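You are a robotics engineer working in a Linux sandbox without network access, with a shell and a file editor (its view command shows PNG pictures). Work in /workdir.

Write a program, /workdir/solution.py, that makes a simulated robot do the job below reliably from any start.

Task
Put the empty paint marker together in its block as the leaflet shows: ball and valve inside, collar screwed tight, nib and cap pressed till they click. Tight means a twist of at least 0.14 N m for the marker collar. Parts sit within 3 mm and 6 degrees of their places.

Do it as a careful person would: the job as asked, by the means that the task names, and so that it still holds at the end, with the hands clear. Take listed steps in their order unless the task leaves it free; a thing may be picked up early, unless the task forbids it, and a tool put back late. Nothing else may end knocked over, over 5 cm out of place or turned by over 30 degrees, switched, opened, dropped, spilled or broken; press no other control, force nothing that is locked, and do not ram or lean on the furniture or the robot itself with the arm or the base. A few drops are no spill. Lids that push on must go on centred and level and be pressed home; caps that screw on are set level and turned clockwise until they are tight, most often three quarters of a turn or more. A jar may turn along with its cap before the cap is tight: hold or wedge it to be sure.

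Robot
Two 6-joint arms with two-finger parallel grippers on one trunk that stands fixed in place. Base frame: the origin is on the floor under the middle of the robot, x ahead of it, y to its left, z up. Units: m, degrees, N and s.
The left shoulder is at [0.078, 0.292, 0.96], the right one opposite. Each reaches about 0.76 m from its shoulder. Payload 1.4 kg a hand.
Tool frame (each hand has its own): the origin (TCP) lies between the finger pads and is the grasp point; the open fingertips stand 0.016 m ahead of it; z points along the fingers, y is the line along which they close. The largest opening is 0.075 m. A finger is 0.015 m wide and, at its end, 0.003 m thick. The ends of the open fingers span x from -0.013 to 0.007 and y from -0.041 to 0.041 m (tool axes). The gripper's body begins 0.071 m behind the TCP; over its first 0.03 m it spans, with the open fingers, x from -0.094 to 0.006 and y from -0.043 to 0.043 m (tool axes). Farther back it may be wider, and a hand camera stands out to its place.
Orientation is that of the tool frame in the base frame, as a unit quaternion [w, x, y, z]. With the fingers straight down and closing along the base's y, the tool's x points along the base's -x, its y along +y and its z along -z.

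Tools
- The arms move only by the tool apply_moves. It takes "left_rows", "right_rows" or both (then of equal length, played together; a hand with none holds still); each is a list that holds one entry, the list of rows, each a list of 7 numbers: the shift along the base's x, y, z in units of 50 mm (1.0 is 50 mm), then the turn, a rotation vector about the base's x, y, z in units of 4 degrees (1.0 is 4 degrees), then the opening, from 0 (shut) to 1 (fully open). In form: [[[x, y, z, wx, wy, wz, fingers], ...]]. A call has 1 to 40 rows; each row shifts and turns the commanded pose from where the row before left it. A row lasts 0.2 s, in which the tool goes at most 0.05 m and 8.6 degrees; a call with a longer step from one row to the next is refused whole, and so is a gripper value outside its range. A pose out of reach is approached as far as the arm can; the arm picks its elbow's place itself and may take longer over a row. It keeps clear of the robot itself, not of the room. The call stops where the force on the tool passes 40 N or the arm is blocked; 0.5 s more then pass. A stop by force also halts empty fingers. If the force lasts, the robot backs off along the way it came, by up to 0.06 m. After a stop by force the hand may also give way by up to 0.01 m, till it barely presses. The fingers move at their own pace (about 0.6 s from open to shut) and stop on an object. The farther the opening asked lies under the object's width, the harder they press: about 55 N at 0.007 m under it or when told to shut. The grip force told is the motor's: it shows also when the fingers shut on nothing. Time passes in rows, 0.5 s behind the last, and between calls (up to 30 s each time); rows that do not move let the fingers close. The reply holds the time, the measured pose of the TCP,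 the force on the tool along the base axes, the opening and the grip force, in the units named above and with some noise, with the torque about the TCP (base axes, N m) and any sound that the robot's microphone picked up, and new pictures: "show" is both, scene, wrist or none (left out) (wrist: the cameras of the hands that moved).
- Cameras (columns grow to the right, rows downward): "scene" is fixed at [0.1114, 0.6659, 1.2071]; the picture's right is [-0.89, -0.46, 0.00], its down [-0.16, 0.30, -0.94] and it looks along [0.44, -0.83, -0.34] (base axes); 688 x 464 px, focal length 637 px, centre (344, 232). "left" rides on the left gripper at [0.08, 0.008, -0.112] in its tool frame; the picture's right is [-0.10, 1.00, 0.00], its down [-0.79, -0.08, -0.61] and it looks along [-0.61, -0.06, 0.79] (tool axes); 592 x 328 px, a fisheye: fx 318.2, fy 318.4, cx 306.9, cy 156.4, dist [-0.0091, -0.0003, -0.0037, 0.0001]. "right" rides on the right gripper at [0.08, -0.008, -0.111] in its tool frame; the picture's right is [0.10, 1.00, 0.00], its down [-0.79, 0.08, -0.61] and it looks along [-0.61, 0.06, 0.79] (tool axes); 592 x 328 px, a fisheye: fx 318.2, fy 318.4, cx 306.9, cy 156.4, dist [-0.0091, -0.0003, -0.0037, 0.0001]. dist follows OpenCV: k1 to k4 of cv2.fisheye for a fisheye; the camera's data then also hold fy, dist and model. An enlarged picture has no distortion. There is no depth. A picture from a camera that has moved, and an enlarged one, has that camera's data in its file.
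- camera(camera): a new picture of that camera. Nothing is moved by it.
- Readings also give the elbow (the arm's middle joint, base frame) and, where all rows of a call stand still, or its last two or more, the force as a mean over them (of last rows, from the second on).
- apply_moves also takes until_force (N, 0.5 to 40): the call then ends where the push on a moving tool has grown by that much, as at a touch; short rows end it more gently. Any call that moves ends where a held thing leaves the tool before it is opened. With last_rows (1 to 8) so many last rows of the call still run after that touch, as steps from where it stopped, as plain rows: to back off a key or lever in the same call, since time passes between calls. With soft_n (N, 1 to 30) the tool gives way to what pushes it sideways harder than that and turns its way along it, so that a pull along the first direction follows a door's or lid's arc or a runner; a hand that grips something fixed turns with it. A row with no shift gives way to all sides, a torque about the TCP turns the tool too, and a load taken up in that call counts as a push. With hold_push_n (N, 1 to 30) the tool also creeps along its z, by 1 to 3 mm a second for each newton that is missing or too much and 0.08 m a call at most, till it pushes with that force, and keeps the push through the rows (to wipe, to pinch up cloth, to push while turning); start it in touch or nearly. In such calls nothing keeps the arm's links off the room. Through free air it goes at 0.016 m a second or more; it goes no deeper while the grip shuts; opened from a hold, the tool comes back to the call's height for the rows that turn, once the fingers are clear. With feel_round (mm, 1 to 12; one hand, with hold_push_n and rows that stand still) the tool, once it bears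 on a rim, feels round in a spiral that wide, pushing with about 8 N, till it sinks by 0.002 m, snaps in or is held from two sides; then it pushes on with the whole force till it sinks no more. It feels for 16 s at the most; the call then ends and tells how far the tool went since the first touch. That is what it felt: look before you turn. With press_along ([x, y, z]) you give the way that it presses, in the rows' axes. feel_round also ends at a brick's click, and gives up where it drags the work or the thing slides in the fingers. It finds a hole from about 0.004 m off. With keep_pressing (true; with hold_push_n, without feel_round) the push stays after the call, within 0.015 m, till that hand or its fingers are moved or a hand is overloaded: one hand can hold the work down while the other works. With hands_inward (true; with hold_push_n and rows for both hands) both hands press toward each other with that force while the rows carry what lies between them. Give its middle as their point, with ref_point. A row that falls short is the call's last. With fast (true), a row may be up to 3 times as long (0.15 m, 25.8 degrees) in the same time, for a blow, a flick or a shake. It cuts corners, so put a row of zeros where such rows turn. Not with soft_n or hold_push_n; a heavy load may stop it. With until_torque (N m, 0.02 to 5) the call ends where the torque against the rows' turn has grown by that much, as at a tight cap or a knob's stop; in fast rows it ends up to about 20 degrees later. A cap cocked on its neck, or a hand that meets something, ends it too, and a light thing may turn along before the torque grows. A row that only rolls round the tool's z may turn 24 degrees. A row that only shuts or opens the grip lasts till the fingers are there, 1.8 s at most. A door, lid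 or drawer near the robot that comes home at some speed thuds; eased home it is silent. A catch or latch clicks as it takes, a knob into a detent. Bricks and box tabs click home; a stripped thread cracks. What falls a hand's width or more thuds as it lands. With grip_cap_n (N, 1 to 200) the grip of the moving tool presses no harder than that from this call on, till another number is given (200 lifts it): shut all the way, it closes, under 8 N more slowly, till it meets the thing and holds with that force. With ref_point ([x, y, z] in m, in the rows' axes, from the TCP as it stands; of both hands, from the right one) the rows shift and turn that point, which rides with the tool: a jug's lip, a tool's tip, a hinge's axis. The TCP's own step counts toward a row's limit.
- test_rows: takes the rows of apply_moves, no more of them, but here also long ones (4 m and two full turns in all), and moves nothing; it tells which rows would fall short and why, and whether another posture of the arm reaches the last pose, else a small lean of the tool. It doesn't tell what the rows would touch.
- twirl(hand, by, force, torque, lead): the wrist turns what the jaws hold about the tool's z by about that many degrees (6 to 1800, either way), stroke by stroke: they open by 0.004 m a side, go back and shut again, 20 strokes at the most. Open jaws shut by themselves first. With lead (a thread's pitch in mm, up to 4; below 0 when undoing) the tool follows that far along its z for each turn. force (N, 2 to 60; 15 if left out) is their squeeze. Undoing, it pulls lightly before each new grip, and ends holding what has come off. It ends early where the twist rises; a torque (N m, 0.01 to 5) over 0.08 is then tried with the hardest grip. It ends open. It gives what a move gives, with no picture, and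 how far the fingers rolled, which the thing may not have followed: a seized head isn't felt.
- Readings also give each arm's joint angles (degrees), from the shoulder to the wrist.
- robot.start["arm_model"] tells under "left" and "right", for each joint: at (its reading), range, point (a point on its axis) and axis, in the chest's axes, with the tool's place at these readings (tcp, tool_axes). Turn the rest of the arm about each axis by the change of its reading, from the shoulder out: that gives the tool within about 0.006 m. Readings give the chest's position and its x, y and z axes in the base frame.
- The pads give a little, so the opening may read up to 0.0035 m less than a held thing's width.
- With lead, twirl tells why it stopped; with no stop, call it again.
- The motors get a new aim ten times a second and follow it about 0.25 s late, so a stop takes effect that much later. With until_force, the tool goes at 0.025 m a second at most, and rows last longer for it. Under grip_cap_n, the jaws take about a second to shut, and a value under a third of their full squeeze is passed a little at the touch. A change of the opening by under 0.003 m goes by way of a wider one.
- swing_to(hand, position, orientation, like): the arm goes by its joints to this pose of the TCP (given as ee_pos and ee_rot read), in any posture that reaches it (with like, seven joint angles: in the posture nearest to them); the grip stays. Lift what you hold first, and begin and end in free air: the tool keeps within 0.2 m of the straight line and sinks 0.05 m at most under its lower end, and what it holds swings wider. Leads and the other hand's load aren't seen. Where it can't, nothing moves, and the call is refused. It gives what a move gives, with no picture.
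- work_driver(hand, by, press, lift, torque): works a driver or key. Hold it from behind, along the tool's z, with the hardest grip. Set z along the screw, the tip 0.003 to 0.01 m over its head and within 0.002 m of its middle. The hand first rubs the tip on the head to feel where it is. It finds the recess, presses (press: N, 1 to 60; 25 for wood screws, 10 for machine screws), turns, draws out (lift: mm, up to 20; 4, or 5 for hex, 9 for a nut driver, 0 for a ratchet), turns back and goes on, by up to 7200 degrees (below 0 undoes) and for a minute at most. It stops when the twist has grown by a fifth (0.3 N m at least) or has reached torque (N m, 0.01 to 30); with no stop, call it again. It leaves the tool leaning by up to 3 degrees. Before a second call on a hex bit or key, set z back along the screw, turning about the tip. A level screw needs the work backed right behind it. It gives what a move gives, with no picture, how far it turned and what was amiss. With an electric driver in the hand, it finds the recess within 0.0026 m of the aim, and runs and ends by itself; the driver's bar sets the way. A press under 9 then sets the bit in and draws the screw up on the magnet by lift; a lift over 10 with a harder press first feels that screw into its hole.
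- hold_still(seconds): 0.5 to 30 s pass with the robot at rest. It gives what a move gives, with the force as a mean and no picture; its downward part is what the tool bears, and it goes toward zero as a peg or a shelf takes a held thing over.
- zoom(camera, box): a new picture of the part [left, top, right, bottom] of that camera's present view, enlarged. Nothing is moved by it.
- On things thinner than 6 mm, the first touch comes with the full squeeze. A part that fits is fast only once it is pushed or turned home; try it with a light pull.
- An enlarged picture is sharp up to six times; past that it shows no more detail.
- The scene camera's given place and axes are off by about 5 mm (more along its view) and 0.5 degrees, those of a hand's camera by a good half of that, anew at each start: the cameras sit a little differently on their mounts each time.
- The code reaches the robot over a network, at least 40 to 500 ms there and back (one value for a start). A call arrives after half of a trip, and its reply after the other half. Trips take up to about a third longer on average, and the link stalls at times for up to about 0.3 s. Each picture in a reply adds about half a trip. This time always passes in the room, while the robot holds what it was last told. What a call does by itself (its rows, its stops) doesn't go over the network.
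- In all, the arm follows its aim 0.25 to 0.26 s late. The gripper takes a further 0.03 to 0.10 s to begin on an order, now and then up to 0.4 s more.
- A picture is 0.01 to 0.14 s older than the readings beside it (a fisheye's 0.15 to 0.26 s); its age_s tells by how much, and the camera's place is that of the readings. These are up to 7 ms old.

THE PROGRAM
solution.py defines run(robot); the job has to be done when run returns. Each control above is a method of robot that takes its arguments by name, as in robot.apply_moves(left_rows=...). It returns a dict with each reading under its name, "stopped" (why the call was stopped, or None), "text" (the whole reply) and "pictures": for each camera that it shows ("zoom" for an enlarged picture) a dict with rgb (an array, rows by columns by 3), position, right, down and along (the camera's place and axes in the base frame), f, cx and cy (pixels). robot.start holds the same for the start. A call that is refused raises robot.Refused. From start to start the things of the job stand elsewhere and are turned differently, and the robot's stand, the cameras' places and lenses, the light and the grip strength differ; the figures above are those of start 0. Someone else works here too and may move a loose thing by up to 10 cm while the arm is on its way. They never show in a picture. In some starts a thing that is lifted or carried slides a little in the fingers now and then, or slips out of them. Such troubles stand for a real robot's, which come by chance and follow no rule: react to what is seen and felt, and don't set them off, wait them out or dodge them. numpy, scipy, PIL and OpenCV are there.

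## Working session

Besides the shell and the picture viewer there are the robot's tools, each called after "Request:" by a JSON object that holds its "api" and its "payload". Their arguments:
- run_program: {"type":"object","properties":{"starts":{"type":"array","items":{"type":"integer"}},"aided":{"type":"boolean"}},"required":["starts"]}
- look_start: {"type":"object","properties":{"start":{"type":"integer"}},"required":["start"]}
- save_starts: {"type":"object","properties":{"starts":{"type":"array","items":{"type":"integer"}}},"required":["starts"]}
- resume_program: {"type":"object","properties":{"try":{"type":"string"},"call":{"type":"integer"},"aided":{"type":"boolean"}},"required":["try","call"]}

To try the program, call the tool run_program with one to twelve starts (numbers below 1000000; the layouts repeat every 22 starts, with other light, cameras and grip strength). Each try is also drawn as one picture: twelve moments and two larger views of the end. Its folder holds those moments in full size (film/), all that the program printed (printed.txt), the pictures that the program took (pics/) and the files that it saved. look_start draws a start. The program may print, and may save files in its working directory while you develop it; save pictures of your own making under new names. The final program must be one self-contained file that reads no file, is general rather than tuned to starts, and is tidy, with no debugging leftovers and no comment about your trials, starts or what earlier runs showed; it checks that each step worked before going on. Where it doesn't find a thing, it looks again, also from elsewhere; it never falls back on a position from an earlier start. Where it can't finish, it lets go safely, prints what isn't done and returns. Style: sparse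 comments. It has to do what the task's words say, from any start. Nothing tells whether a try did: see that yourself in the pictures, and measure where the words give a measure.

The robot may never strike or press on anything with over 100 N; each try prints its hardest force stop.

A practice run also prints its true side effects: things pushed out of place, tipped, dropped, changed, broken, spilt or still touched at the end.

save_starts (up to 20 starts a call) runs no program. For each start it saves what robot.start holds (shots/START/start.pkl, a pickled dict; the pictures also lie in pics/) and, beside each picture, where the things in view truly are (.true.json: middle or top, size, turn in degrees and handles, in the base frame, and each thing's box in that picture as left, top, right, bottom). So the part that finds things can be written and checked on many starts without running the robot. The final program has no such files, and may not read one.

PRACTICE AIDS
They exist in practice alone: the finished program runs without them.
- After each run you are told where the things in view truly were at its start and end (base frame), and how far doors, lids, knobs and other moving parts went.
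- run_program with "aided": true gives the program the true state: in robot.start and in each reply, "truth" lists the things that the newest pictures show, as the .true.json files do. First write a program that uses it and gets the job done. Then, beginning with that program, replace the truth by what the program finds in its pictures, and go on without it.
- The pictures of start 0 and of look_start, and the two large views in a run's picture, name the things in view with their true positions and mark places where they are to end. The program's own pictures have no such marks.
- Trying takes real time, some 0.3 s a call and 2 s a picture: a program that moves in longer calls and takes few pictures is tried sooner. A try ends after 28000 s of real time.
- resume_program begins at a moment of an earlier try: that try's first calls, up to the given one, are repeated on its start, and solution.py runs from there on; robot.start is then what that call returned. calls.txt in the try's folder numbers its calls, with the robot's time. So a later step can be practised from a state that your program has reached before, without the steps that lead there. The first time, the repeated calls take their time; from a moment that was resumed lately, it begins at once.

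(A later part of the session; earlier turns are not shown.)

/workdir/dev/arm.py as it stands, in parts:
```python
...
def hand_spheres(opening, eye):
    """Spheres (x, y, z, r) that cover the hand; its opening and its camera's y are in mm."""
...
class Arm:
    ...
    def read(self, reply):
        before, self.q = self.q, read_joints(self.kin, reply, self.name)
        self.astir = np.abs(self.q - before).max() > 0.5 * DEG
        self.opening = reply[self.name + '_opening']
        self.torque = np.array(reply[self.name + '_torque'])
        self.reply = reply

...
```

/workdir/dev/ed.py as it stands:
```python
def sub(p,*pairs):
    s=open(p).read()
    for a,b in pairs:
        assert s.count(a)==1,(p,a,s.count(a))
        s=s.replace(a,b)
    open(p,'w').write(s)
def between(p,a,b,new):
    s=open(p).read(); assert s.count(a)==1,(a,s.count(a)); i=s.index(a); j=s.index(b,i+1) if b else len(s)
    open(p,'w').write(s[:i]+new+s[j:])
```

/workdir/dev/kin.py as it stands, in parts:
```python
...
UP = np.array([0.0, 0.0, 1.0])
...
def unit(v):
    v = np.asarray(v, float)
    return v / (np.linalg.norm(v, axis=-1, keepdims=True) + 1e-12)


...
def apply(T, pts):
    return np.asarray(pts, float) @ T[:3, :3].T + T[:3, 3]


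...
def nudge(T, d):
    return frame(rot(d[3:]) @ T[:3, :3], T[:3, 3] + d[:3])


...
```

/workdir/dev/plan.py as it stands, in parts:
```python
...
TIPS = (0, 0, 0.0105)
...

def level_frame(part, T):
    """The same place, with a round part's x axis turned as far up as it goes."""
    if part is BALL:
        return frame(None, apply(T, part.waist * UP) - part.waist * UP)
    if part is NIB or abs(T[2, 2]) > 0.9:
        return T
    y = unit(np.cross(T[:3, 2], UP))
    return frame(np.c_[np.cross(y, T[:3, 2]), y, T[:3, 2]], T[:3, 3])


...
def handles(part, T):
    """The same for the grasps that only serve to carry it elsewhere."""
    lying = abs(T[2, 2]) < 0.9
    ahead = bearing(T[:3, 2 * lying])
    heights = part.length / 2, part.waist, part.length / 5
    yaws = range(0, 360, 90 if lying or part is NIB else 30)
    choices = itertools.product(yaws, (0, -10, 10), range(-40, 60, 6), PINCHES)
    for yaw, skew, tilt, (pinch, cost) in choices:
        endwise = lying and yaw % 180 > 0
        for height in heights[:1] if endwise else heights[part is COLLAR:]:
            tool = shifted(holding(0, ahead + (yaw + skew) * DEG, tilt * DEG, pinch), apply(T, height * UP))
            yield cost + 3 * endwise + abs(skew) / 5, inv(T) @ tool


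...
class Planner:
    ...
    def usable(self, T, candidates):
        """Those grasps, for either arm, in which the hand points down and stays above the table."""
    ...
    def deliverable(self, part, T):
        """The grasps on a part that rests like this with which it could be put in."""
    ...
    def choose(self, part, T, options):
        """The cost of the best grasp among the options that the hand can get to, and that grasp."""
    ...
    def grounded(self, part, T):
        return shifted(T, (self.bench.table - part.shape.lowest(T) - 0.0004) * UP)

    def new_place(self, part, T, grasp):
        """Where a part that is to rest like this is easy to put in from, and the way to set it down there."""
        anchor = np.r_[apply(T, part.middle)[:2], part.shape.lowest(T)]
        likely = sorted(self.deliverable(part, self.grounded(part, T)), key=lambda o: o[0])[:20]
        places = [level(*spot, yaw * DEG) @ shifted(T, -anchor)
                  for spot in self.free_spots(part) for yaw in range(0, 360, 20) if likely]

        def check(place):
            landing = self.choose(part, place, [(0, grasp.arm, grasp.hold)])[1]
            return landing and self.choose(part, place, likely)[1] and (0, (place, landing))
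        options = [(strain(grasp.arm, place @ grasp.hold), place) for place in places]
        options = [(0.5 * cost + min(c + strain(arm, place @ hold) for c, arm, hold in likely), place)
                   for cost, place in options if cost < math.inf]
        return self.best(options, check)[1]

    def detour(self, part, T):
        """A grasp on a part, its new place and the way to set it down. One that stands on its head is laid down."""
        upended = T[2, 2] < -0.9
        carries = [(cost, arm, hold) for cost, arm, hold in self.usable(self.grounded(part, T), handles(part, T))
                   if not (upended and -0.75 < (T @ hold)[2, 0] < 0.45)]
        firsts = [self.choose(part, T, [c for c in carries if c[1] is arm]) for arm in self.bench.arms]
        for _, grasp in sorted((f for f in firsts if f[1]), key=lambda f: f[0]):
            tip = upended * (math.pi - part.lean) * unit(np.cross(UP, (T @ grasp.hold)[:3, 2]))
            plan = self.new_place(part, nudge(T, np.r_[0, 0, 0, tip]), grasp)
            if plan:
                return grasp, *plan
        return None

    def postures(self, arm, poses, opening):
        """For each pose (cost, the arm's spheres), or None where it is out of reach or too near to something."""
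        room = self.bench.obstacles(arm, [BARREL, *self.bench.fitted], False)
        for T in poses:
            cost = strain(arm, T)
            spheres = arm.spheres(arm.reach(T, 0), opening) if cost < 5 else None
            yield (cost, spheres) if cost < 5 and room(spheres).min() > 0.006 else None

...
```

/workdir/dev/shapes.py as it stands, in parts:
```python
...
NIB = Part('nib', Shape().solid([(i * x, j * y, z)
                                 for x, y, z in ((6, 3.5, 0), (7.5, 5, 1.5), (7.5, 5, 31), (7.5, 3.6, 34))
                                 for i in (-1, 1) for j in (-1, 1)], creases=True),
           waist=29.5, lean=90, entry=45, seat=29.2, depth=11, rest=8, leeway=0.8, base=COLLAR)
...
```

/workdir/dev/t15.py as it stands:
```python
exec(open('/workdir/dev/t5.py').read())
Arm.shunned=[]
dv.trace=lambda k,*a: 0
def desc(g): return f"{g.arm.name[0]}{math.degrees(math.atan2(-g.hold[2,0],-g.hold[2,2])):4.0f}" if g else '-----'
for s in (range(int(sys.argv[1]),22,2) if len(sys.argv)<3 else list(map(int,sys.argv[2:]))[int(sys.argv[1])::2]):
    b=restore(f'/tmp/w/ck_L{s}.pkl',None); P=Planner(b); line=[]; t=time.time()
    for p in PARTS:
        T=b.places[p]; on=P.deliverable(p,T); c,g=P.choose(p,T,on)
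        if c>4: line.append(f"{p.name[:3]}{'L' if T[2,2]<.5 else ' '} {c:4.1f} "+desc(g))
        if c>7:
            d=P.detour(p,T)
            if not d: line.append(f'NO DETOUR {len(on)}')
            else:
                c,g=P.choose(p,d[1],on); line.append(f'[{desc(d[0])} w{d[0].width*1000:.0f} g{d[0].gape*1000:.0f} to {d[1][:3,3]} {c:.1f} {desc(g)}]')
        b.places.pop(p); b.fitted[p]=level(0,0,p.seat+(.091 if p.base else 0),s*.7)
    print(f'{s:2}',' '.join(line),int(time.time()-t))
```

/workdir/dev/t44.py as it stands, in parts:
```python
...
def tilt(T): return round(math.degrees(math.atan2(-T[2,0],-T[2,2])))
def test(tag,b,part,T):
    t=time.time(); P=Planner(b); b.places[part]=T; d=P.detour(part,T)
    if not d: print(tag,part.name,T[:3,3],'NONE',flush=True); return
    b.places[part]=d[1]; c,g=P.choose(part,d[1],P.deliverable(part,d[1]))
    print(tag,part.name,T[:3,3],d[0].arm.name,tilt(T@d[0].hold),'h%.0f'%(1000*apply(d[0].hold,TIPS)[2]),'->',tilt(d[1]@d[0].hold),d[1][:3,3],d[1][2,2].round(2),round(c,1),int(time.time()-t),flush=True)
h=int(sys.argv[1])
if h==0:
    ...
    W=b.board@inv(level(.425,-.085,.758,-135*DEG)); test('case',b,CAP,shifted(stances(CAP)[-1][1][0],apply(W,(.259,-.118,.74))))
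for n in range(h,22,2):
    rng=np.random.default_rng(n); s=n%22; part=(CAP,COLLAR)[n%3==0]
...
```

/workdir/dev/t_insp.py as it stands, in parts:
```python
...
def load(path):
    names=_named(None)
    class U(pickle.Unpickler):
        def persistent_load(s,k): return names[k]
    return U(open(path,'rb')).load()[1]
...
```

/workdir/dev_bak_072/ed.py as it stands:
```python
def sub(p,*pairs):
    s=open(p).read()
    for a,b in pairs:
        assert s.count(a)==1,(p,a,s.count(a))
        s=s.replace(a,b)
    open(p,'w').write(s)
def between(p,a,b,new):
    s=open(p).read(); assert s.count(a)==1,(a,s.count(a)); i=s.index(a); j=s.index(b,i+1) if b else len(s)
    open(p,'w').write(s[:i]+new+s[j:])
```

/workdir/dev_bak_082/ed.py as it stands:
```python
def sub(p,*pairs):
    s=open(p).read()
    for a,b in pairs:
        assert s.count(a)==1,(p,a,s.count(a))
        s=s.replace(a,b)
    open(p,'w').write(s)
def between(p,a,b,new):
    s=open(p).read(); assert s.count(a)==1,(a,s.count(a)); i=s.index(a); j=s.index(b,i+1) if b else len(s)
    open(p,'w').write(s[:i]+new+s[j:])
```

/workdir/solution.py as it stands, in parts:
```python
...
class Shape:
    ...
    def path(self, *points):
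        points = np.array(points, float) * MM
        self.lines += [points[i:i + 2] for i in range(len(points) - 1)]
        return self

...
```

```bash
cd /workdir/dev && python - <<'E'
from ed import sub
s=open('plan.py').read()
a=s.index("    def detour(self"); b=s.index("    def postures(")
s=s[:a]+'''    def detour(self, part, T):
        """A grasp on a part, its new place and the way to set it down: on its side, if it stands on its head."""
        for tipping in (True, False) if upended(T) else (False,):
            carries = self.carries(part, T, tipping)
            firsts = [self.choose(part, T, [c for c in carries if c[1] is arm]) for arm in self.bench.arms]
            for _, grasp in sorted((f for f in firsts if f[1]), key=lambda f: f[0]):
                turn = tipping * (math.pi - part.lean) * unit(np.cross(UP, (T @ grasp.hold)[:3, 2]))
                plan = self.new_place(part, nudge(T, np.r_[0, 0, 0, turn]), grasp)
                if plan:
                    return grasp, *plan
        return None

'''+s[b:]
open('plan.py','w').write(s)
sub('plan.py',('''    def new_place(self, part, T, grasp):
        """Where a part that is to rest like this is easy to put in from, and the way to set it down there."""
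''','''    def carries(self, part, T, tipping):
        """The grasps for moving a part; for tipping it over, those that slant enough."""
        return [(cost, arm, hold) for cost, arm, hold in self.usable(self.grounded(part, T), handles(part, T))
                if not (tipping and -0.75 < (T @ hold)[2, 0] < 0.45)]

    def new_place(self, part, T, grasp):
        """Where a part that is to rest like this is easy to go on with, and the way to set it down there."""
'''),
("""        likely = sorted(self.deliverable(part, self.grounded(part, T)), key=lambda o: o[0])[:20]
""","""        sequels = self.carries(part, T, True) if upended(T) else self.deliverable(part, self.grounded(part, T))
        likely = sorted(sequels, key=lambda o: o[0])[:20]
"""),
("""def level_frame(part, T):""","""def upended(T):
    return T[2, 2] < -0.9


def level_frame(part, T):"""))
E
cd ..; python - <<'E'
s=open('dev/t44.py').read()
s=s.replace("h=int(sys.argv[1])","    if upended(d[1]) and tag!='  then': test('  then',b,part,d[1])\nh=int(sys.argv[1])").replace("range(h,22,2)","(17,22,23,24,25,26,27,31)[h::2]")
open('dev/t44.py','w').write(s)
E
export OMP_NUM_THREADS=1 OPENBLAS_NUM_THREADS=1; timeout 150 python dev/t44.py 0 > /tmp/a 2>&1 & timeout 150 python dev/t44.py 1 > /tmp/b 2>&1; wait; cat /tmp/a /tmp/b; python dev/t15.py 0 > /tmp/a & python dev/t15.py 1 > /tmp/b; wait; sort -n /tmp/a /tmp/b > /tmp/new;  diff <(sed 's/ [0-9]*$//' /tmp/old) <(sed 's/ [0-9]*$//' /tmp/new)
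```

```text
case cap [ 0.26 -0.1   0.79] right -28 h25 -> -28 [ 0.28 -0.26  0.79] -1.0 inf 12
  then cap [ 0.28 -0.26  0.79] right -28 h11 -> -28 [ 0.28 -0.26  0.79] -1.0 inf 12
17 cap [ 0.49 -0.1   0.8 ] right 26 h25 -> 26 [0.35 0.08 0.78] -1.0 inf 14
  then cap [0.35 0.08 0.78] left 8 h25 -> 8 [0.4  0.12 0.78] -1.0 inf 16
23 cap [0.47 0.19 0.81] right 56 h25 -> -34 [ 0.33 -0.26  0.76] -0.0 1.6 7
25 cap [0.46 0.13 0.81] right 56 h10 -> -34 [ 0.35 -0.07  0.75] -0.0 1.7 5
27 collar [ 0.46 -0.13  0.81] right -28 h34 -> 57 [ 0.29 -0.21  0.78] -0.09 2.7 3
22 cap [ 0.53 -0.14  0.8 ] left 56 h25 -> -34 [0.4  0.28 0.75] -0.0 1.6 6
24 collar [ 0.61 -0.14  0.79] right 44 h34 -> 44 [0.4  0.11 0.77] -1.0 inf 7
  then collar [0.4  0.11 0.77] right 50 h34 -> -35 [ 0.54 -0.19  0.76] -0.09 3.8 7
26 cap [0.47 0.17 0.78] right 56 h10 -> -34 [ 0.39 -0.22  0.74] -0.0 1.7 2
31 cap [ 0.3  -0.07  0.79] right -4 h11 -> -4 [ 0.33 -0.21  0.8 ] -1.0 inf 12
  then cap [ 0.33 -0.21  0.8 ] right -4 h25 -> -4 [ 0.33 -0.21  0.8 ] -1.0 inf 13
9c9
<  8 val   8.4 l  10 NO DETOUR 4128 colL  inf ----- [r-130 w47 g63 to [0.26 0.28 0.75] 3.6 l  85]
---
>  8 val   8.4 l  10 [r  44 w19 g29 to [ 0.39 -0.02  0.74] 0.9 l  25] colL  inf ----- [r-130 w47 g63 to [0.26 0.28 0.75] 3.6 l  85]
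```

```bash
cd /workdir/dev && python - <<'E'
from ed import sub
sub('plan.py',("[2, 0] < 0.45)","[2, 0] < 0.62)"),("range(0, 360, 90 if lying or part is NIB else 30)","range(0, 360, 30 if upended(T) else 90)"))
E
cd ..; export OMP_NUM_THREADS=1 OPENBLAS_NUM_THREADS=1; timeout 150 python dev/t44.py 0 > /tmp/a 2>&1 & timeout 150 python dev/t44.py 1 > /tmp/b 2>&1; wait; cat /tmp/a /tmp/b; sed -n '560,575p' runs/082_start327347/calls.txt
```

```text
case cap [ 0.26 -0.1   0.79] right -40 h25 -> 50 [0.38 0.11 0.76] -0.0 1.7 3
17 cap [ 0.49 -0.1   0.8 ] right 26 h25 -> 26 [0.35 0.04 0.78] -1.0 inf 15
  then cap [0.35 0.04 0.78] left 8 h25 -> 8 [0.49 0.36 0.78] -1.0 inf 17
23 cap [0.47 0.19 0.81] right 56 h25 -> -34 [ 0.33 -0.26  0.76] -0.0 1.6 7
25 cap [0.46 0.13 0.81] right 56 h10 -> -34 [ 0.35 -0.07  0.75] -0.0 1.7 5
27 collar [ 0.46 -0.13  0.81] right 50 h10 -> -35 [ 0.3  -0.21  0.78] -0.09 1.7 5
22 cap [ 0.53 -0.14  0.8 ] left 56 h25 -> -34 [0.4  0.28 0.75] -0.0 1.6 5
24 collar [ 0.61 -0.14  0.79] right 44 h34 -> 44 [ 0.41 -0.01  0.77] -1.0 inf 7
  then collar [ 0.41 -0.01  0.77] right 20 h34 -> 20 [ 0.41 -0.01  0.77] -1.0 inf 10
26 cap [0.47 0.17 0.78] right 56 h10 -> -34 [ 0.39 -0.22  0.74] -0.0 1.7 2
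31 cap [ 0.3  -0.07  0.79] right 50 h25 -> -40 [ 0.29 -0.2   0.77] -0.0 1.5 4
560 1009.4 s apply_moves
561 1010.5 s apply_moves
562 1012.1 s apply_moves
563 1014.3 s apply_moves
564 1015.4 s apply_moves
565 1017.8 s apply_moves
566 1020.5 s apply_moves
567 1021.5 s swing_to
568 1022.4 s swing_to
569 1023.6 s apply_moves
570 1024.6 s apply_moves
571 1026.0 s apply_moves
572 1029.5 s apply_moves
573 1034.0 s apply_moves
574 1034.9 s apply_moves
575 1035.2 s zoom
```

```bash
cd /workdir && python - <<'E'
s=open('dev/t44.py').read()
s=s.replace("h=int(sys.argv[1])","""h=int(sys.argv[1])
_np=Planner.new_place
def np_(self,part,T,g):
    r=_np(self,part,T,g); tool=self.grounded(part,T)@g.hold; H=hand_spheres(40,0); p=apply(tool,H[:,:3])
    print('     new_place',g.arm.name,tilt(tool),(1000*apply(g.hold,TIPS)).round(),T[2,2].round(2),'floor',1000*(p[:,2]-H[:,3]-np.clip(.1*(np.linalg.norm(H[:,:3],axis=1)-.03),0,.006)-self.bench.table).min(),bool(r)); return r
Planner.new_place=np_""").replace("(17,22,23,24,25,26,27,31)[h::2]","(17,24)[h::2]")
open('dev/t45.py','w').write(s)
E
export OMP_NUM_THREADS=1 OPENBLAS_NUM_THREADS=1; timeout 150 python dev/t45.py 0 > /tmp/a 2>&1 & timeout 150 python dev/t45.py 1 > /tmp/b 2>&1; wait; cat /tmp/a /tmp/b
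```

```text
     new_place right 50 [ 0. -1. 25.] -0.0 floor 4.30422007341813 True
case cap [ 0.26 -0.1   0.79] right -40 h25 -> 50 [0.38 0.11 0.76] -0.0 1.7 3
     new_place right -40 [-1.  1. 25.] -0.0 floor -9.063329396191255 False
     new_place left -40 [-1. -1. 25.] -0.0 floor -9.063329396191255 False
     new_place right 26 [-1.  0. 25.] -1.0 floor 14.678214795171396 True
17 cap [ 0.49 -0.1   0.8 ] right 26 h25 -> 26 [0.35 0.04 0.78] -1.0 inf 15
     new_place left -40 [ 1. -1. 25.] -0.0 floor -9.063329396191255 False
     new_place right -40 [-1. -1. 25.] -0.0 floor -9.063329396191255 False
     new_place left 8 [ 0. -0. 25.] -1.0 floor 15.83308491304869 True
  then cap [0.35 0.04 0.78] left 8 h25 -> 8 [0.49 0.36 0.78] -1.0 inf 15
     new_place right -35 [-1.  1. 34.] -0.09 floor -0.7330166364105661 False
     new_place right 44 [-1.  1. 34.] -1.0 floor 2.396671174875409 True
24 collar [ 0.61 -0.14  0.79] right 44 h34 -> 44 [ 0.41 -0.01  0.77] -1.0 inf 9
     new_place left -35 [ 0. -1. 34.] -0.09 floor -0.6593436427492216 False
     new_place right -35 [-1. -1. 34.] -0.09 floor -0.7330166364105661 False
     new_place right 20 [-0. -0. 34.] -1.0 floor 2.97003079454472 True
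  then collar [ 0.41 -0.01  0.77] right 20 h34 -> 20 [ 0.41 -0.01  0.77] -1.0 inf 11
```

```bash
cd /workdir/dev && python - <<'E'
from ed import sub
sub('plan.py',("-0.75 < (T @ hold)","-0.8 < (T @ hold)"))
E
cd ..; sed -i 's/(17,22,23,24,25,26,27,31)/(17,24,6,10,12,16,18,3,9,11,15,27,31)/' dev/t44.py; export OMP_NUM_THREADS=1 OPENBLAS_NUM_THREADS=1; timeout 100 python dev/t44.py 0 > /tmp/a 2>&1 & timeout 100 python dev/t44.py 1 > /tmp/b 2>&1; wait; cat /tmp/a /tmp/b; python dev/t15.py 0 8 12 > /tmp/a & python dev/t15.py 1 8 12 > /tmp/b; wait; cat /tmp/a /tmp/b; grep -E "^( 8|12)" /tmp/old; python dev/final.py
```

```text
case cap [ 0.26 -0.1   0.79] right -40 h25 -> 50 [0.38 0.11 0.76] -0.0 1.7 3
17 cap [ 0.49 -0.1   0.8 ] right 56 h25 -> -34 [ 0.34 -0.3   0.75] -0.0 1.6 3
6 collar [ 0.51 -0.03  0.81] right 56 h10 -> -29 [ 0.37 -0.08  0.76] -0.09 2.1 2
12 collar [0.38 0.03 0.79] left 56 h10 -> -29 [0.4  0.14 0.76] -0.09 3.1 2
18 collar [0.41 0.11 0.81] left 56 h10 -> -29 [0.3  0.03 0.76] -0.09 3.8 3
9 collar [0.39 0.16 0.78] left 56 h10 -> -29 [0.35 0.07 0.75] -0.09 2.1 2
15 collar [ 0.52 -0.12  0.79] right 56 h10 -> -29 [ 0.39 -0.32  0.74] -0.09 2.0 3
31 cap [ 0.3  -0.07  0.79] left 56 h25 -> -34 [0.37 0.11 0.75] -0.0 3.1 3
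24 collar [ 0.61 -0.14  0.79] right 56 h10 -> -29 [ 0.4  -0.31  0.74] -0.09 2.0 2
10 cap [0.43 0.05 0.79] left 56 h25 -> -34 [0.37 0.1  0.76] -0.0 3.4 3
16 cap [ 0.44 -0.23  0.79] right 56 h10 -> -34 [ 0.34 -0.27  0.76] -0.0 1.6 3
3 collar [ 0.53 -0.03  0.8 ] right 56 h10 -> -29 [ 0.38 -0.1   0.75] -0.09 2.2 2
11 cap [0.36 0.12 0.79] right 56 h25 -> -34 [ 0.33 -0.21  0.75] -0.0 1.6 3
27 collar [ 0.46 -0.13  0.81] right 56 h10 -> -29 [ 0.3  -0.21  0.78] -0.09 1.7 2
 8 val   8.4 l  10 NO DETOUR 4128 colL  inf ----- [r-130 w47 g63 to [0.26 0.28 0.75] 3.6 l  85] 22
12 colL  6.4 r  85 nibL  7.5 l  90 [r -83 w16 g32 to [ 0.33 -0.23  0.77] 5.2 r  80] 7
 8 val   8.4 l  10 NO DETOUR 4128 colL  inf ----- [r-130 w47 g63 to [0.26 0.28 0.75] 3.6 l  85] 24
12 colL  6.4 r  85 nibL  7.5 l  90 [r -83 w16 g32 to [ 0.33 -0.23  0.77] 5.2 r  80] 7
2311 lines; 0 over 120; longest 120
```

```bash
cd /workdir && cp solution.py dev/final_083.py; grep -cE "trace\(|open\(|pickle|truth" solution.py
```

```text
0
```

Request:
{"api": "run_program", "payload": {"starts": [327347,199798,894306,573570,470562,96812,668257,175461,344603,535264,783477,924682]}}

```text
start 327347: the program ran to its end; ended at 1659 s after 962 calls; force stops 0; side effects: none; picture: runs/083_start327347/film.png
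truly, at the start (base frame, m): mixing ball middle [0.575, -0.012, 0.763], turned -111.0 degrees; marker valve middle [0.485, -0.148, 0.748], turned -161.0 degrees; marker collar middle [0.426, 0.084, 0.753], turned -126.0 degrees; felt nib middle [0.355, -0.02, 0.757], turned 90.0 degrees; jumbo marker cap middle [0.231, -0.113, 0.754], turned 40.0 degrees; empty marker barrel middle [0.424, -0.085, 0.81], turned -135.0 degrees; marker filling board middle [0.424, -0.085, 0.767], turned -135.0 degrees; paint marker leaflet middle [0.572, -0.354, 0.873], turned -132.0 degrees
truly, at the end (base frame, m): marker valve middle [0.275, -0.044, 0.757], turned 62.0 degrees; marker collar middle [0.426, 0.084, 0.753], turned -126.0 degrees; felt nib middle [0.355, -0.02, 0.757], turned 90.0 degrees; jumbo marker cap middle [0.231, -0.113, 0.754], turned 40.0 degrees; paint marker leaflet middle [0.572, -0.354, 0.873], turned -132.0 degrees; empty marker barrel middle [0.424, -0.085, 0.81], turned -135.0 degrees; marker filling board middle [0.424, -0.085, 0.767], turned -135.0 degrees
the right arm fell short: stopped in row 8 (right hand): the held thing left the tool; the commanded pose is now the measured one
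the valve was not found
the valve was not found
the valve was not found
the valve was not found
the valve was not found
the valve was not found
Not done: put the valve in, screw the collar on tight, press the nib in, press the cap on

start 199798: the program ran to its end; ended at 1103 s after 660 calls; force stops 0; side effects: none; picture: runs/083_start199798/film.png
truly, at the start (base frame, m): mixing ball middle [0.525, 0.108, 0.763], turned -113.0 degrees; marker valve middle [0.475, 0.222, 0.748], turned -167.0 degrees; marker collar middle [0.456, -0.051, 0.78], turned -29.0 degrees; felt nib middle [0.482, 0.044, 0.775], turned -90.0 degrees; jumbo marker cap middle [0.506, -0.236, 0.754], turned -11.0 degrees; empty marker barrel middle [0.51, -0.01, 0.81], turned -90.0 degrees; marker filling board middle [0.51, -0.01, 0.767], turned -90.0 degrees
truly, at the end (base frame, m): marker valve middle [0.508, -0.008, 0.857], turned 97.0 degrees; marker collar middle [0.508, -0.008, 0.871], turned -33.0 degrees; felt nib middle [0.508, -0.008, 0.895], turned -33.0 degrees; jumbo marker cap middle [0.508, -0.008, 0.893], turned 136.0 degrees; empty marker barrel middle [0.508, -0.008, 0.81], turned -93.0 degrees
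The marker is put together.

start 894306: the program ran to its end; ended at 1184 s after 709 calls; force stops 0; side effects: none; picture: runs/083_start894306/film.png
truly, at the start (base frame, m): mixing ball middle [0.445, 0.005, 0.763], turned 29.0 degrees; marker valve middle [0.456, -0.054, 0.757], turned -157.0 degrees; marker collar middle [0.544, -0.069, 0.78], turned 20.0 degrees; felt nib middle [0.37, 0.016, 0.757], turned -53.0 degrees; jumbo marker cap middle [0.363, 0.067, 0.782], turned 52.0 degrees; empty marker barrel middle [0.438, 0.071, 0.81], turned -45.0 degrees; marker filling board middle [0.438, 0.071, 0.767], turned -45.0 degrees; paint marker leaflet middle [0.523, 0.307, 0.873], turned -34.0 degrees
truly, at the end (base frame, m): marker valve middle [0.438, 0.071, 0.857], turned 93.0 degrees; marker collar middle [0.438, 0.071, 0.871], turned 38.0 degrees; felt nib middle [0.438, 0.071, 0.895], turned 38.0 degrees; jumbo marker cap middle [0.438, 0.071, 0.893], turned 92.0 degrees; paint marker leaflet middle [0.523, 0.307, 0.873], turned -34.0 degrees; empty marker barrel middle [0.438, 0.071, 0.81], turned -42.0 degrees; marker filling board middle [0.438, 0.071, 0.767], turned -45.0 degrees
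The marker is put together.

start 573570: the program ran to its end; ended at 1076 s after 662 calls; force stops 0; side effects: none; picture: runs/083_start573570/film.png
truly, at the start (base frame, m): marker valve middle [0.465, 0.044, 0.775], turned -134.0 degrees; marker collar middle [0.663, -0.058, 0.753], turned -117.0 degrees; felt nib middle [0.392, 0.093, 0.775], turned -17.0 degrees; jumbo marker cap middle [0.511, -0.075, 0.782], turned 5.0 degrees; empty marker barrel middle [0.438, 0.071, 0.81], turned -45.0 degrees; marker filling board middle [0.438, 0.071, 0.767], turned -45.0 degrees; paint marker leaflet middle [0.595, 0.27, 0.873], turned -56.0 degrees
truly, at the end (base frame, m): marker valve middle [0.437, 0.068, 0.857], turned 150.0 degrees; marker collar middle [0.437, 0.068, 0.871], turned -172.0 degrees; felt nib middle [0.437, 0.068, 0.895], turned 7.0 degrees; jumbo marker cap middle [0.437, 0.068, 0.893], turned 15.0 degrees; paint marker leaflet middle [0.595, 0.27, 0.873], turned -56.0 degrees; empty marker barrel middle [0.437, 0.068, 0.81], turned -47.0 degrees; marker filling board middle [0.437, 0.068, 0.767], turned -45.0 degrees
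The marker is put together.

start 470562: the program ran to its end; ended at 1224 s after 714 calls; force stops 0; side effects: none; picture: runs/083_start470562/film.png
truly, at the start (base frame, m): mixing ball middle [0.602, 0.24, 0.763], turned 14.0 degrees; marker valve middle [0.503, 0.086, 0.775], turned -130.0 degrees; marker collar middle [0.454, 0.164, 0.753], turned 99.0 degrees; felt nib middle [0.456, -0.006, 0.757], turned 130.0 degrees; jumbo marker cap middle [0.528, 0.223, 0.782], turned 150.0 degrees; empty marker barrel middle [0.56, 0.09, 0.81], turned -90.0 degrees; marker filling board middle [0.56, 0.09, 0.767], turned -90.0 degrees
truly, at the end (base frame, m): marker valve middle [0.557, 0.085, 0.857], turned -124.0 degrees; marker collar middle [0.557, 0.085, 0.871], turned -26.0 degrees; felt nib middle [0.557, 0.085, 0.895], turned 155.0 degrees; jumbo marker cap middle [0.557, 0.085, 0.893], turned 131.0 degrees; empty marker barrel middle [0.557, 0.085, 0.81], turned -91.0 degrees; paint marker leaflet middle [0.753, 0.229, 0.873], turned -88.0 degrees
The marker is put together.

start 96812: the program ran to its end; ended at 946 s after 602 calls; force stops 0; side effects: none; picture: runs/083_start96812/film.png
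truly, at the start (base frame, m): mixing ball middle [0.503, 0.025, 0.763], turned -13.0 degrees; marker valve middle [0.443, 0.045, 0.757], turned 122.0 degrees; marker collar middle [0.348, 0.009, 0.753], turned 58.0 degrees; felt nib middle [0.325, -0.01, 0.745], turned 110.0 degrees; jumbo marker cap middle [0.414, -0.142, 0.782], turned -153.0 degrees; empty marker barrel middle [0.424, -0.085, 0.81], turned -135.0 degrees; marker filling board middle [0.424, -0.085, 0.767], turned -135.0 degrees; paint marker leaflet middle [0.628, -0.257, 0.873], turned -133.0 degrees
truly, at the end (base frame, m): marker valve middle [0.424, -0.085, 0.857], turned 102.0 degrees; marker collar middle [0.424, -0.085, 0.871], turned -117.0 degrees; felt nib middle [0.424, -0.085, 0.895], turned -116.0 degrees; jumbo marker cap middle [0.424, -0.085, 0.893], turned -164.0 degrees; paint marker leaflet middle [0.628, -0.257, 0.873], turned -133.0 degrees; empty marker barrel middle [0.424, -0.085, 0.81], turned -135.0 degrees; marker filling board middle [0.424, -0.085, 0.767], turned -135.0 degrees
The marker is put together.

start 668257: the program ran to its end; ended at 1240 s after 731 calls; force stops 0; side effects: none; picture: runs/083_start668257/film.png
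truly, at the start (base frame, m): marker valve middle [0.53, 0.067, 0.775], turned 54.0 degrees; marker collar middle [0.515, -0.253, 0.78], turned -168.0 degrees; felt nib middle [0.471, -0.091, 0.757], turned -169.0 degrees; jumbo marker cap middle [0.514, -0.189, 0.782], turned 21.0 degrees
truly, at the end (base frame, m): marker valve middle [0.559, -0.06, 0.857], turned 30.0 degrees; marker collar middle [0.559, -0.06, 0.871], turned -150.0 degrees; felt nib middle [0.559, -0.06, 0.895], turned -150.0 degrees; jumbo marker cap middle [0.559, -0.06, 0.893], turned 37.0 degrees; empty marker barrel middle [0.559, -0.06, 0.81], turned -90.0 degrees
The marker is put together.

start 175461: the program ran to its end; ended at 948 s after 673 calls; force stops 0; side effects: none; picture: runs/083_start175461/film.png
truly, at the start (base frame, m): mixing ball middle [0.565, 0.003, 0.763], turned -163.0 degrees; marker valve middle [0.574, 0.288, 0.775], turned -111.0 degrees; marker collar middle [0.497, 0.137, 0.78], turned -102.0 degrees; felt nib middle [0.418, 0.189, 0.757], turned -74.0 degrees; jumbo marker cap middle [0.398, 0.128, 0.753], turned 91.0 degrees; empty marker barrel middle [0.51, 0.09, 0.81], turned -90.0 degrees; marker filling board middle [0.51, 0.09, 0.767], turned -90.0 degrees
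truly, at the end (base frame, m): marker valve middle [0.512, 0.092, 0.857], turned -141.0 degrees; marker collar middle [0.512, 0.092, 0.871], turned -55.0 degrees; felt nib middle [0.512, 0.092, 0.895], turned -55.0 degrees; jumbo marker cap middle [0.512, 0.092, 0.893], turned -140.0 degrees; empty marker barrel middle [0.512, 0.092, 0.81], turned -87.0 degrees; marker filling board middle [0.512, 0.092, 0.767], turned -90.0 degrees
The marker is put together.

start 344603: the program ran to its end; ended at 1221 s after 645 calls; force stops 0; side effects: none; picture: runs/083_start344603/film.png
truly, at the start (base frame, m): mixing ball middle [0.463, -0.151, 0.763], turned -123.0 degrees; marker valve middle [0.466, 0.036, 0.775], turned 27.0 degrees; marker collar middle [0.458, -0.094, 0.78], turned -164.0 degrees; felt nib middle [0.5, -0.002, 0.775], turned 168.0 degrees; jumbo marker cap middle [0.54, -0.128, 0.782], turned -92.0 degrees; empty marker barrel middle [0.51, 0.04, 0.81], turned -90.0 degrees; marker filling board middle [0.51, 0.04, 0.767], turned -90.0 degrees
truly, at the end (base frame, m): marker valve middle [0.508, 0.038, 0.857], turned -2.0 degrees; marker collar middle [0.508, 0.038, 0.871], turned -147.0 degrees; felt nib middle [0.508, 0.038, 0.895], turned 33.0 degrees; jumbo marker cap middle [0.508, 0.038, 0.893], turned -74.0 degrees; empty marker barrel middle [0.508, 0.038, 0.81], turned -88.0 degrees
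The marker is put together.

start 535264: the program ran to its end; ended at 1269 s after 705 calls; force stops 0; side effects: none; picture: runs/083_start535264/film.png
truly, at the start (base frame, m): mixing ball middle [0.602, 0.24, 0.763], turned 14.0 degrees; marker valve middle [0.503, 0.086, 0.775], turned -130.0 degrees; marker collar middle [0.454, 0.163, 0.753], turned 98.0 degrees; felt nib middle [0.456, -0.006, 0.757], turned 130.0 degrees; jumbo marker cap middle [0.528, 0.223, 0.782], turned 150.0 degrees; empty marker barrel middle [0.56, 0.09, 0.81], turned -90.0 degrees; marker filling board middle [0.56, 0.09, 0.767], turned -90.0 degrees
truly, at the end (base frame, m): marker valve middle [0.557, 0.086, 0.857], turned -142.0 degrees; marker collar middle [0.558, 0.086, 0.871], turned -40.0 degrees; felt nib middle [0.558, 0.086, 0.895], turned 140.0 degrees; jumbo marker cap middle [0.558, 0.086, 0.893], turned 119.0 degrees; empty marker barrel middle [0.558, 0.086, 0.81], turned -103.0 degrees; marker filling board middle [0.558, 0.085, 0.767], turned -90.0 degrees; paint marker leaflet middle [0.753, 0.228, 0.873], turned -88.0 degrees
The marker is put together.

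start 783477: the program ran to its end; ended at 1139 s after 661 calls; force stops 0; side effects: none; picture: runs/083_start783477/film.png
truly, at the start (base frame, m): mixing ball middle [0.404, 0.17, 0.763], turned 9.0 degrees; marker valve middle [0.511, -0.023, 0.775], turned -43.0 degrees; marker collar middle [0.529, 0.148, 0.753], turned 140.0 degrees; felt nib middle [0.304, 0.037, 0.757], turned -117.0 degrees; jumbo marker cap middle [0.56, 0.011, 0.782], turned -158.0 degrees; empty marker barrel middle [0.438, 0.071, 0.81], turned -45.0 degrees; marker filling board middle [0.438, 0.071, 0.767], turned -45.0 degrees; paint marker leaflet middle [0.58, 0.296, 0.873], turned -51.0 degrees
truly, at the end (base frame, m): mixing ball middle [0.434, 0.072, 0.766], turned 9.0 degrees; marker valve middle [0.439, 0.07, 0.857], turned -43.0 degrees; marker collar middle [0.439, 0.07, 0.871], turned 157.0 degrees; felt nib middle [0.439, 0.07, 0.895], turned -24.0 degrees; jumbo marker cap middle [0.439, 0.07, 0.893], turned -136.0 degrees; paint marker leaflet middle [0.58, 0.296, 0.873], turned -51.0 degrees; empty marker barrel middle [0.439, 0.07, 0.81], turned -40.0 degrees; marker filling board middle [0.438, 0.07, 0.767], turned -45.0 degrees
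The marker is put together.

start 924682: the program ran to its end; ended at 1054 s after 736 calls; force stops 0; side effects: none; picture: runs/083_start924682/film.png
truly, at the start (base frame, m): mixing ball middle [0.538, 0.167, 0.763], turned -108.0 degrees; marker valve middle [0.582, 0.169, 0.775], turned 52.0 degrees; marker collar middle [0.481, 0.163, 0.762], turned 114.0 degrees; felt nib middle [0.498, 0.032, 0.775], turned -74.0 degrees; jumbo marker cap middle [0.53, -0.098, 0.782], turned -72.0 degrees; empty marker barrel middle [0.56, 0.04, 0.81], turned -90.0 degrees; marker filling board middle [0.56, 0.04, 0.767], turned -90.0 degrees
truly, at the end (base frame, m): marker valve middle [0.56, 0.04, 0.857], turned -26.0 degrees; marker collar middle [0.56, 0.04, 0.871], turned 99.0 degrees; felt nib middle [0.56, 0.04, 0.895], turned -81.0 degrees; jumbo marker cap middle [0.56, 0.04, 0.893], turned -48.0 degrees; empty marker barrel middle [0.56, 0.04, 0.81], turned -88.0 degrees
The marker is put together.
```

```bash
cd /workdir && cmp solution.py dev/final_083.py && echo same && python -c "import ast;ast.parse(open('solution.py').read());print('parses')" && grep -nE "open\(|pickle|np\.load|imread|imwrite|truth|\.save\(" solution.py; grep -c '#' solution.py; ls -d */ | head -20; ls -d */*083* 2>/dev/null | head -20
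```

```text
same
parses
23
__pycache__/
dev/
dev_bak_062/
dev_bak_068/
dev_bak_072/
dev_bak_082/
pics/
runs/
shots/
start0/
dev/final_083.py
runs/083_start175461
runs/083_start199798
runs/083_start327347
runs/083_start344603
runs/083_start470562
runs/083_start535264
runs/083_start573570
runs/083_start668257
runs/083_start783477
runs/083_start894306
runs/083_start924682
runs/083_start96812
```

```bash
cd /workdir/runs/083_start327347 && ls; ls film; ls pics | wc -l; ls pics | tail -50; cat printed.txt | tail -40
```

```text
calls.txt
film
film.png
pics
printed.txt
solution.py
00_0s.png
01_47s.png
02_83s.png
03_156s.png
04_252s.png
05_407s.png
06_567s.png
07_780s.png
08_966s.png
09_1190s.png
10_1378s.png
11_1659s.png
1078
957_zoom.json
957_zoom.png
958_zoom.json
958_zoom.png
961_zoom.json
961_zoom.png
962_zoom.json
962_zoom.png
963_zoom.json
963_zoom.png
966_zoom.json
966_zoom.png
967_zoom.json
967_zoom.png
968_zoom.json
968_zoom.png
971_zoom.json
971_zoom.png
972_zoom.json
972_zoom.png
973_zoom.json
973_zoom.png
977_zoom.json
977_zoom.png
978_zoom.json
978_zoom.png
979_zoom.json
979_zoom.png
982_zoom.json
982_zoom.png
983_zoom.json
983_zoom.png
984_zoom.json
984_zoom.png
987_zoom.json
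987_zoom.png
988_zoom.json
988_zoom.png
989_zoom.json
989_zoom.png
992_zoom.json
992_zoom.png
993_zoom.json
993_zoom.png
994_zoom.json
994_zoom.png
998_zoom.json
998_zoom.png
999_zoom.json
999_zoom.png
the right arm fell short: stopped in row 8 (right hand): the held thing left the tool; the commanded pose is now the measured one
the valve was not found
the valve was not found
the valve was not found
the valve was not found
the valve was not found
the valve was not found
Not done: put the valve in, screw the collar on tight, press the nib in, press the cap on
```

View /workdir/runs/083_start327347/film.png

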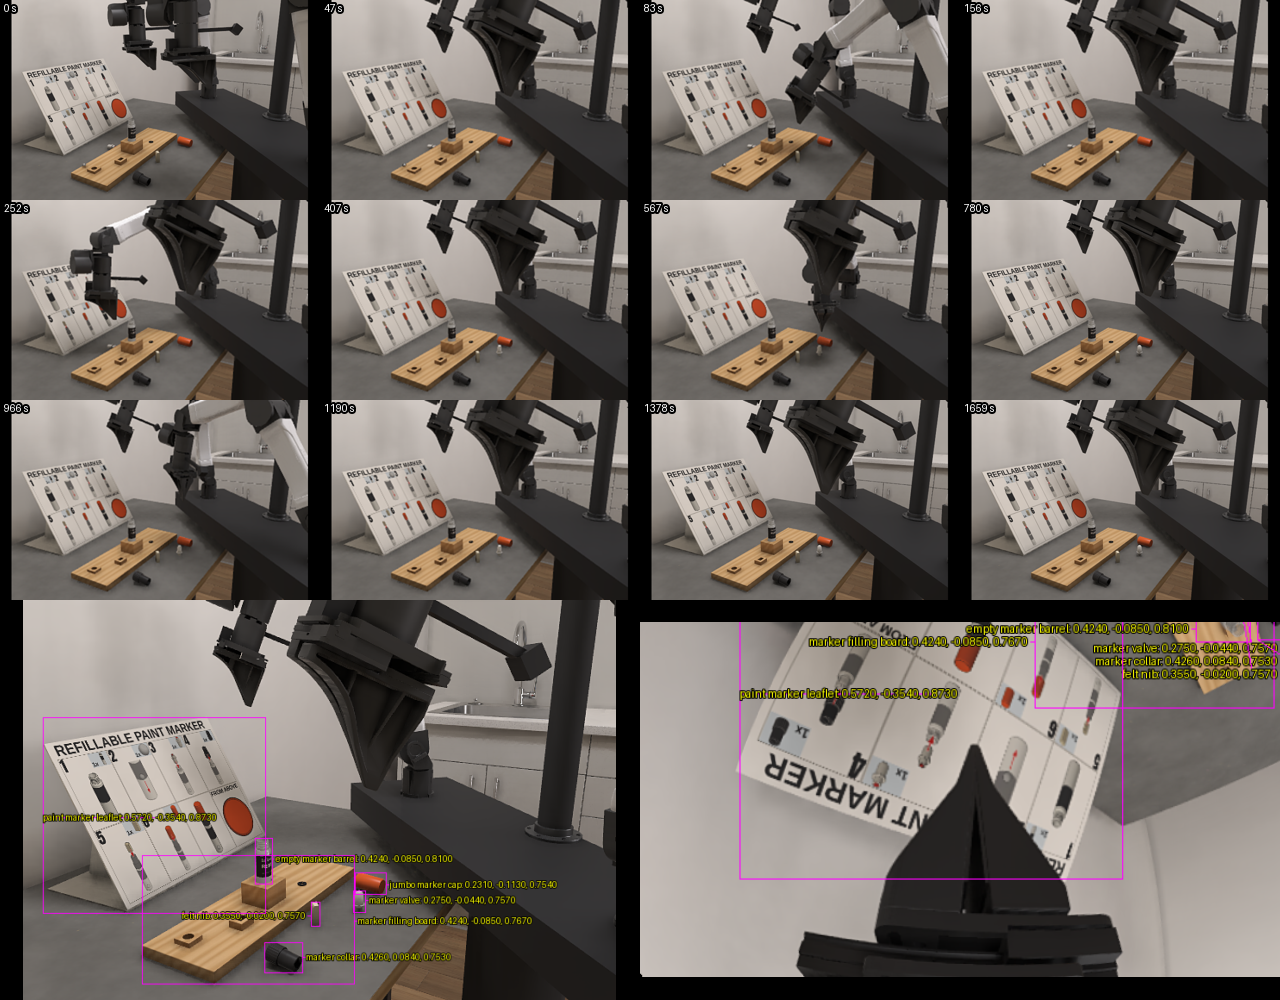

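```bash
cd /workdir && python - <<'E'
import json,glob,os,numpy as np
from PIL import Image
P=np.array([0.275,-0.044,0.757])
out=[]
for j in glob.glob('runs/083_start327347/pics/*_zoom.json'):
    n=int(os.path.basename(j).split('_')[0])
    d=json.load(open(j))
    if n<450: continue
    try:
        v=P-np.array(d['position']); z=v@np.array(d['along'])
    except KeyError:
        print(d.keys());break
    if z<=0: continue
    u=d['cx']+d['f']*(v@np.array(d['right']))/z; w=d['cy']+d['f']*(v@np.array(d['down']))/z
    im=Image.open(j[:-5]+'.png')
    if 60<u<im.width-60 and 60<w<im.height-60: out.append((d['f']/z,n,u,w,j[:-5]+'.png',z))
out.sort(reverse=True)
print([(round(o[0]),o[1],round(o[5],2)) for o in out[:30]])
sel=[o for o in out if o[5]>0.6][:2]+[o for o in out if o[5]<0.6][:2]
S=Image.new('RGB',(400*len(sel),400))
for i,(s,n,u,w,p,z) in enumerate(sel):
    r=s*0.04
    S.paste(Image.open(p).convert('RGB').crop((int(u-r),int(w-r),int(u+r),int(w+r))).resize((400,400),Image.LANCZOS),(400*i,0))
S.save('dev/valve_327347.png')
E
grep -n -i "valve" solution.py | head -60
```

```text
[(3405, 741, np.float64(0.88)), (3405, 635, np.float64(0.88)), (3401, 742, np.float64(0.88)), (3401, 636, np.float64(0.88)), (1562, 963, np.float64(0.22)), (1562, 787, np.float64(0.22)), (1561, 621, np.float64(0.22)), (1477, 574, np.float64(0.23)), (1469, 727, np.float64(0.23)), (1466, 907, np.float64(0.23)), (1359, 528, np.float64(0.88)), (1359, 480, np.float64(0.88)), (1359, 917, np.float64(0.88)), (1359, 870, np.float64(0.88)), (1359, 632, np.float64(0.88)), (1358, 1020, np.float64(0.88)), (1358, 973, np.float64(0.88)), (1358, 844, np.float64(0.88)), (1358, 797, np.float64(0.88)), (1358, 738, np.float64(0.88)), (1358, 690, np.float64(0.88)), (1358, 584, np.float64(0.88)), (1358, 454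, np.float64(0.88)), (1347, 780, np.float64(0.34)), (1346, 614, np.float64(0.34)), (1344, 956, np.float64(0.34)), (1260, 651, np.float64(0.36)), (1257, 489, np.float64(0.36)), (1252, 805, np.float64(0.37)), (1251, 982, np.float64(0.37))]
1:"""Puts the paint marker together: ball, valve, collar, nib, cap.
461:VALVE = Part('valve', Shape().lathe((4.8, 0), (7.1, 4), (7.1, 22), rings=(0, 1)).lathe((9.6, 22), (9.6, 24))
473:PARTS = BALL, VALVE, COLLAR, NIB, CAP
573:TINT = {BALL: PALE, VALVE: PALE, COLLAR: DARK, NIB: PALE, CAP: ORANGE}
2305:    steps = ['put the ball in', 'put the valve in', 'screw the collar on tight', 'press the nib in', 'press the cap on']
```

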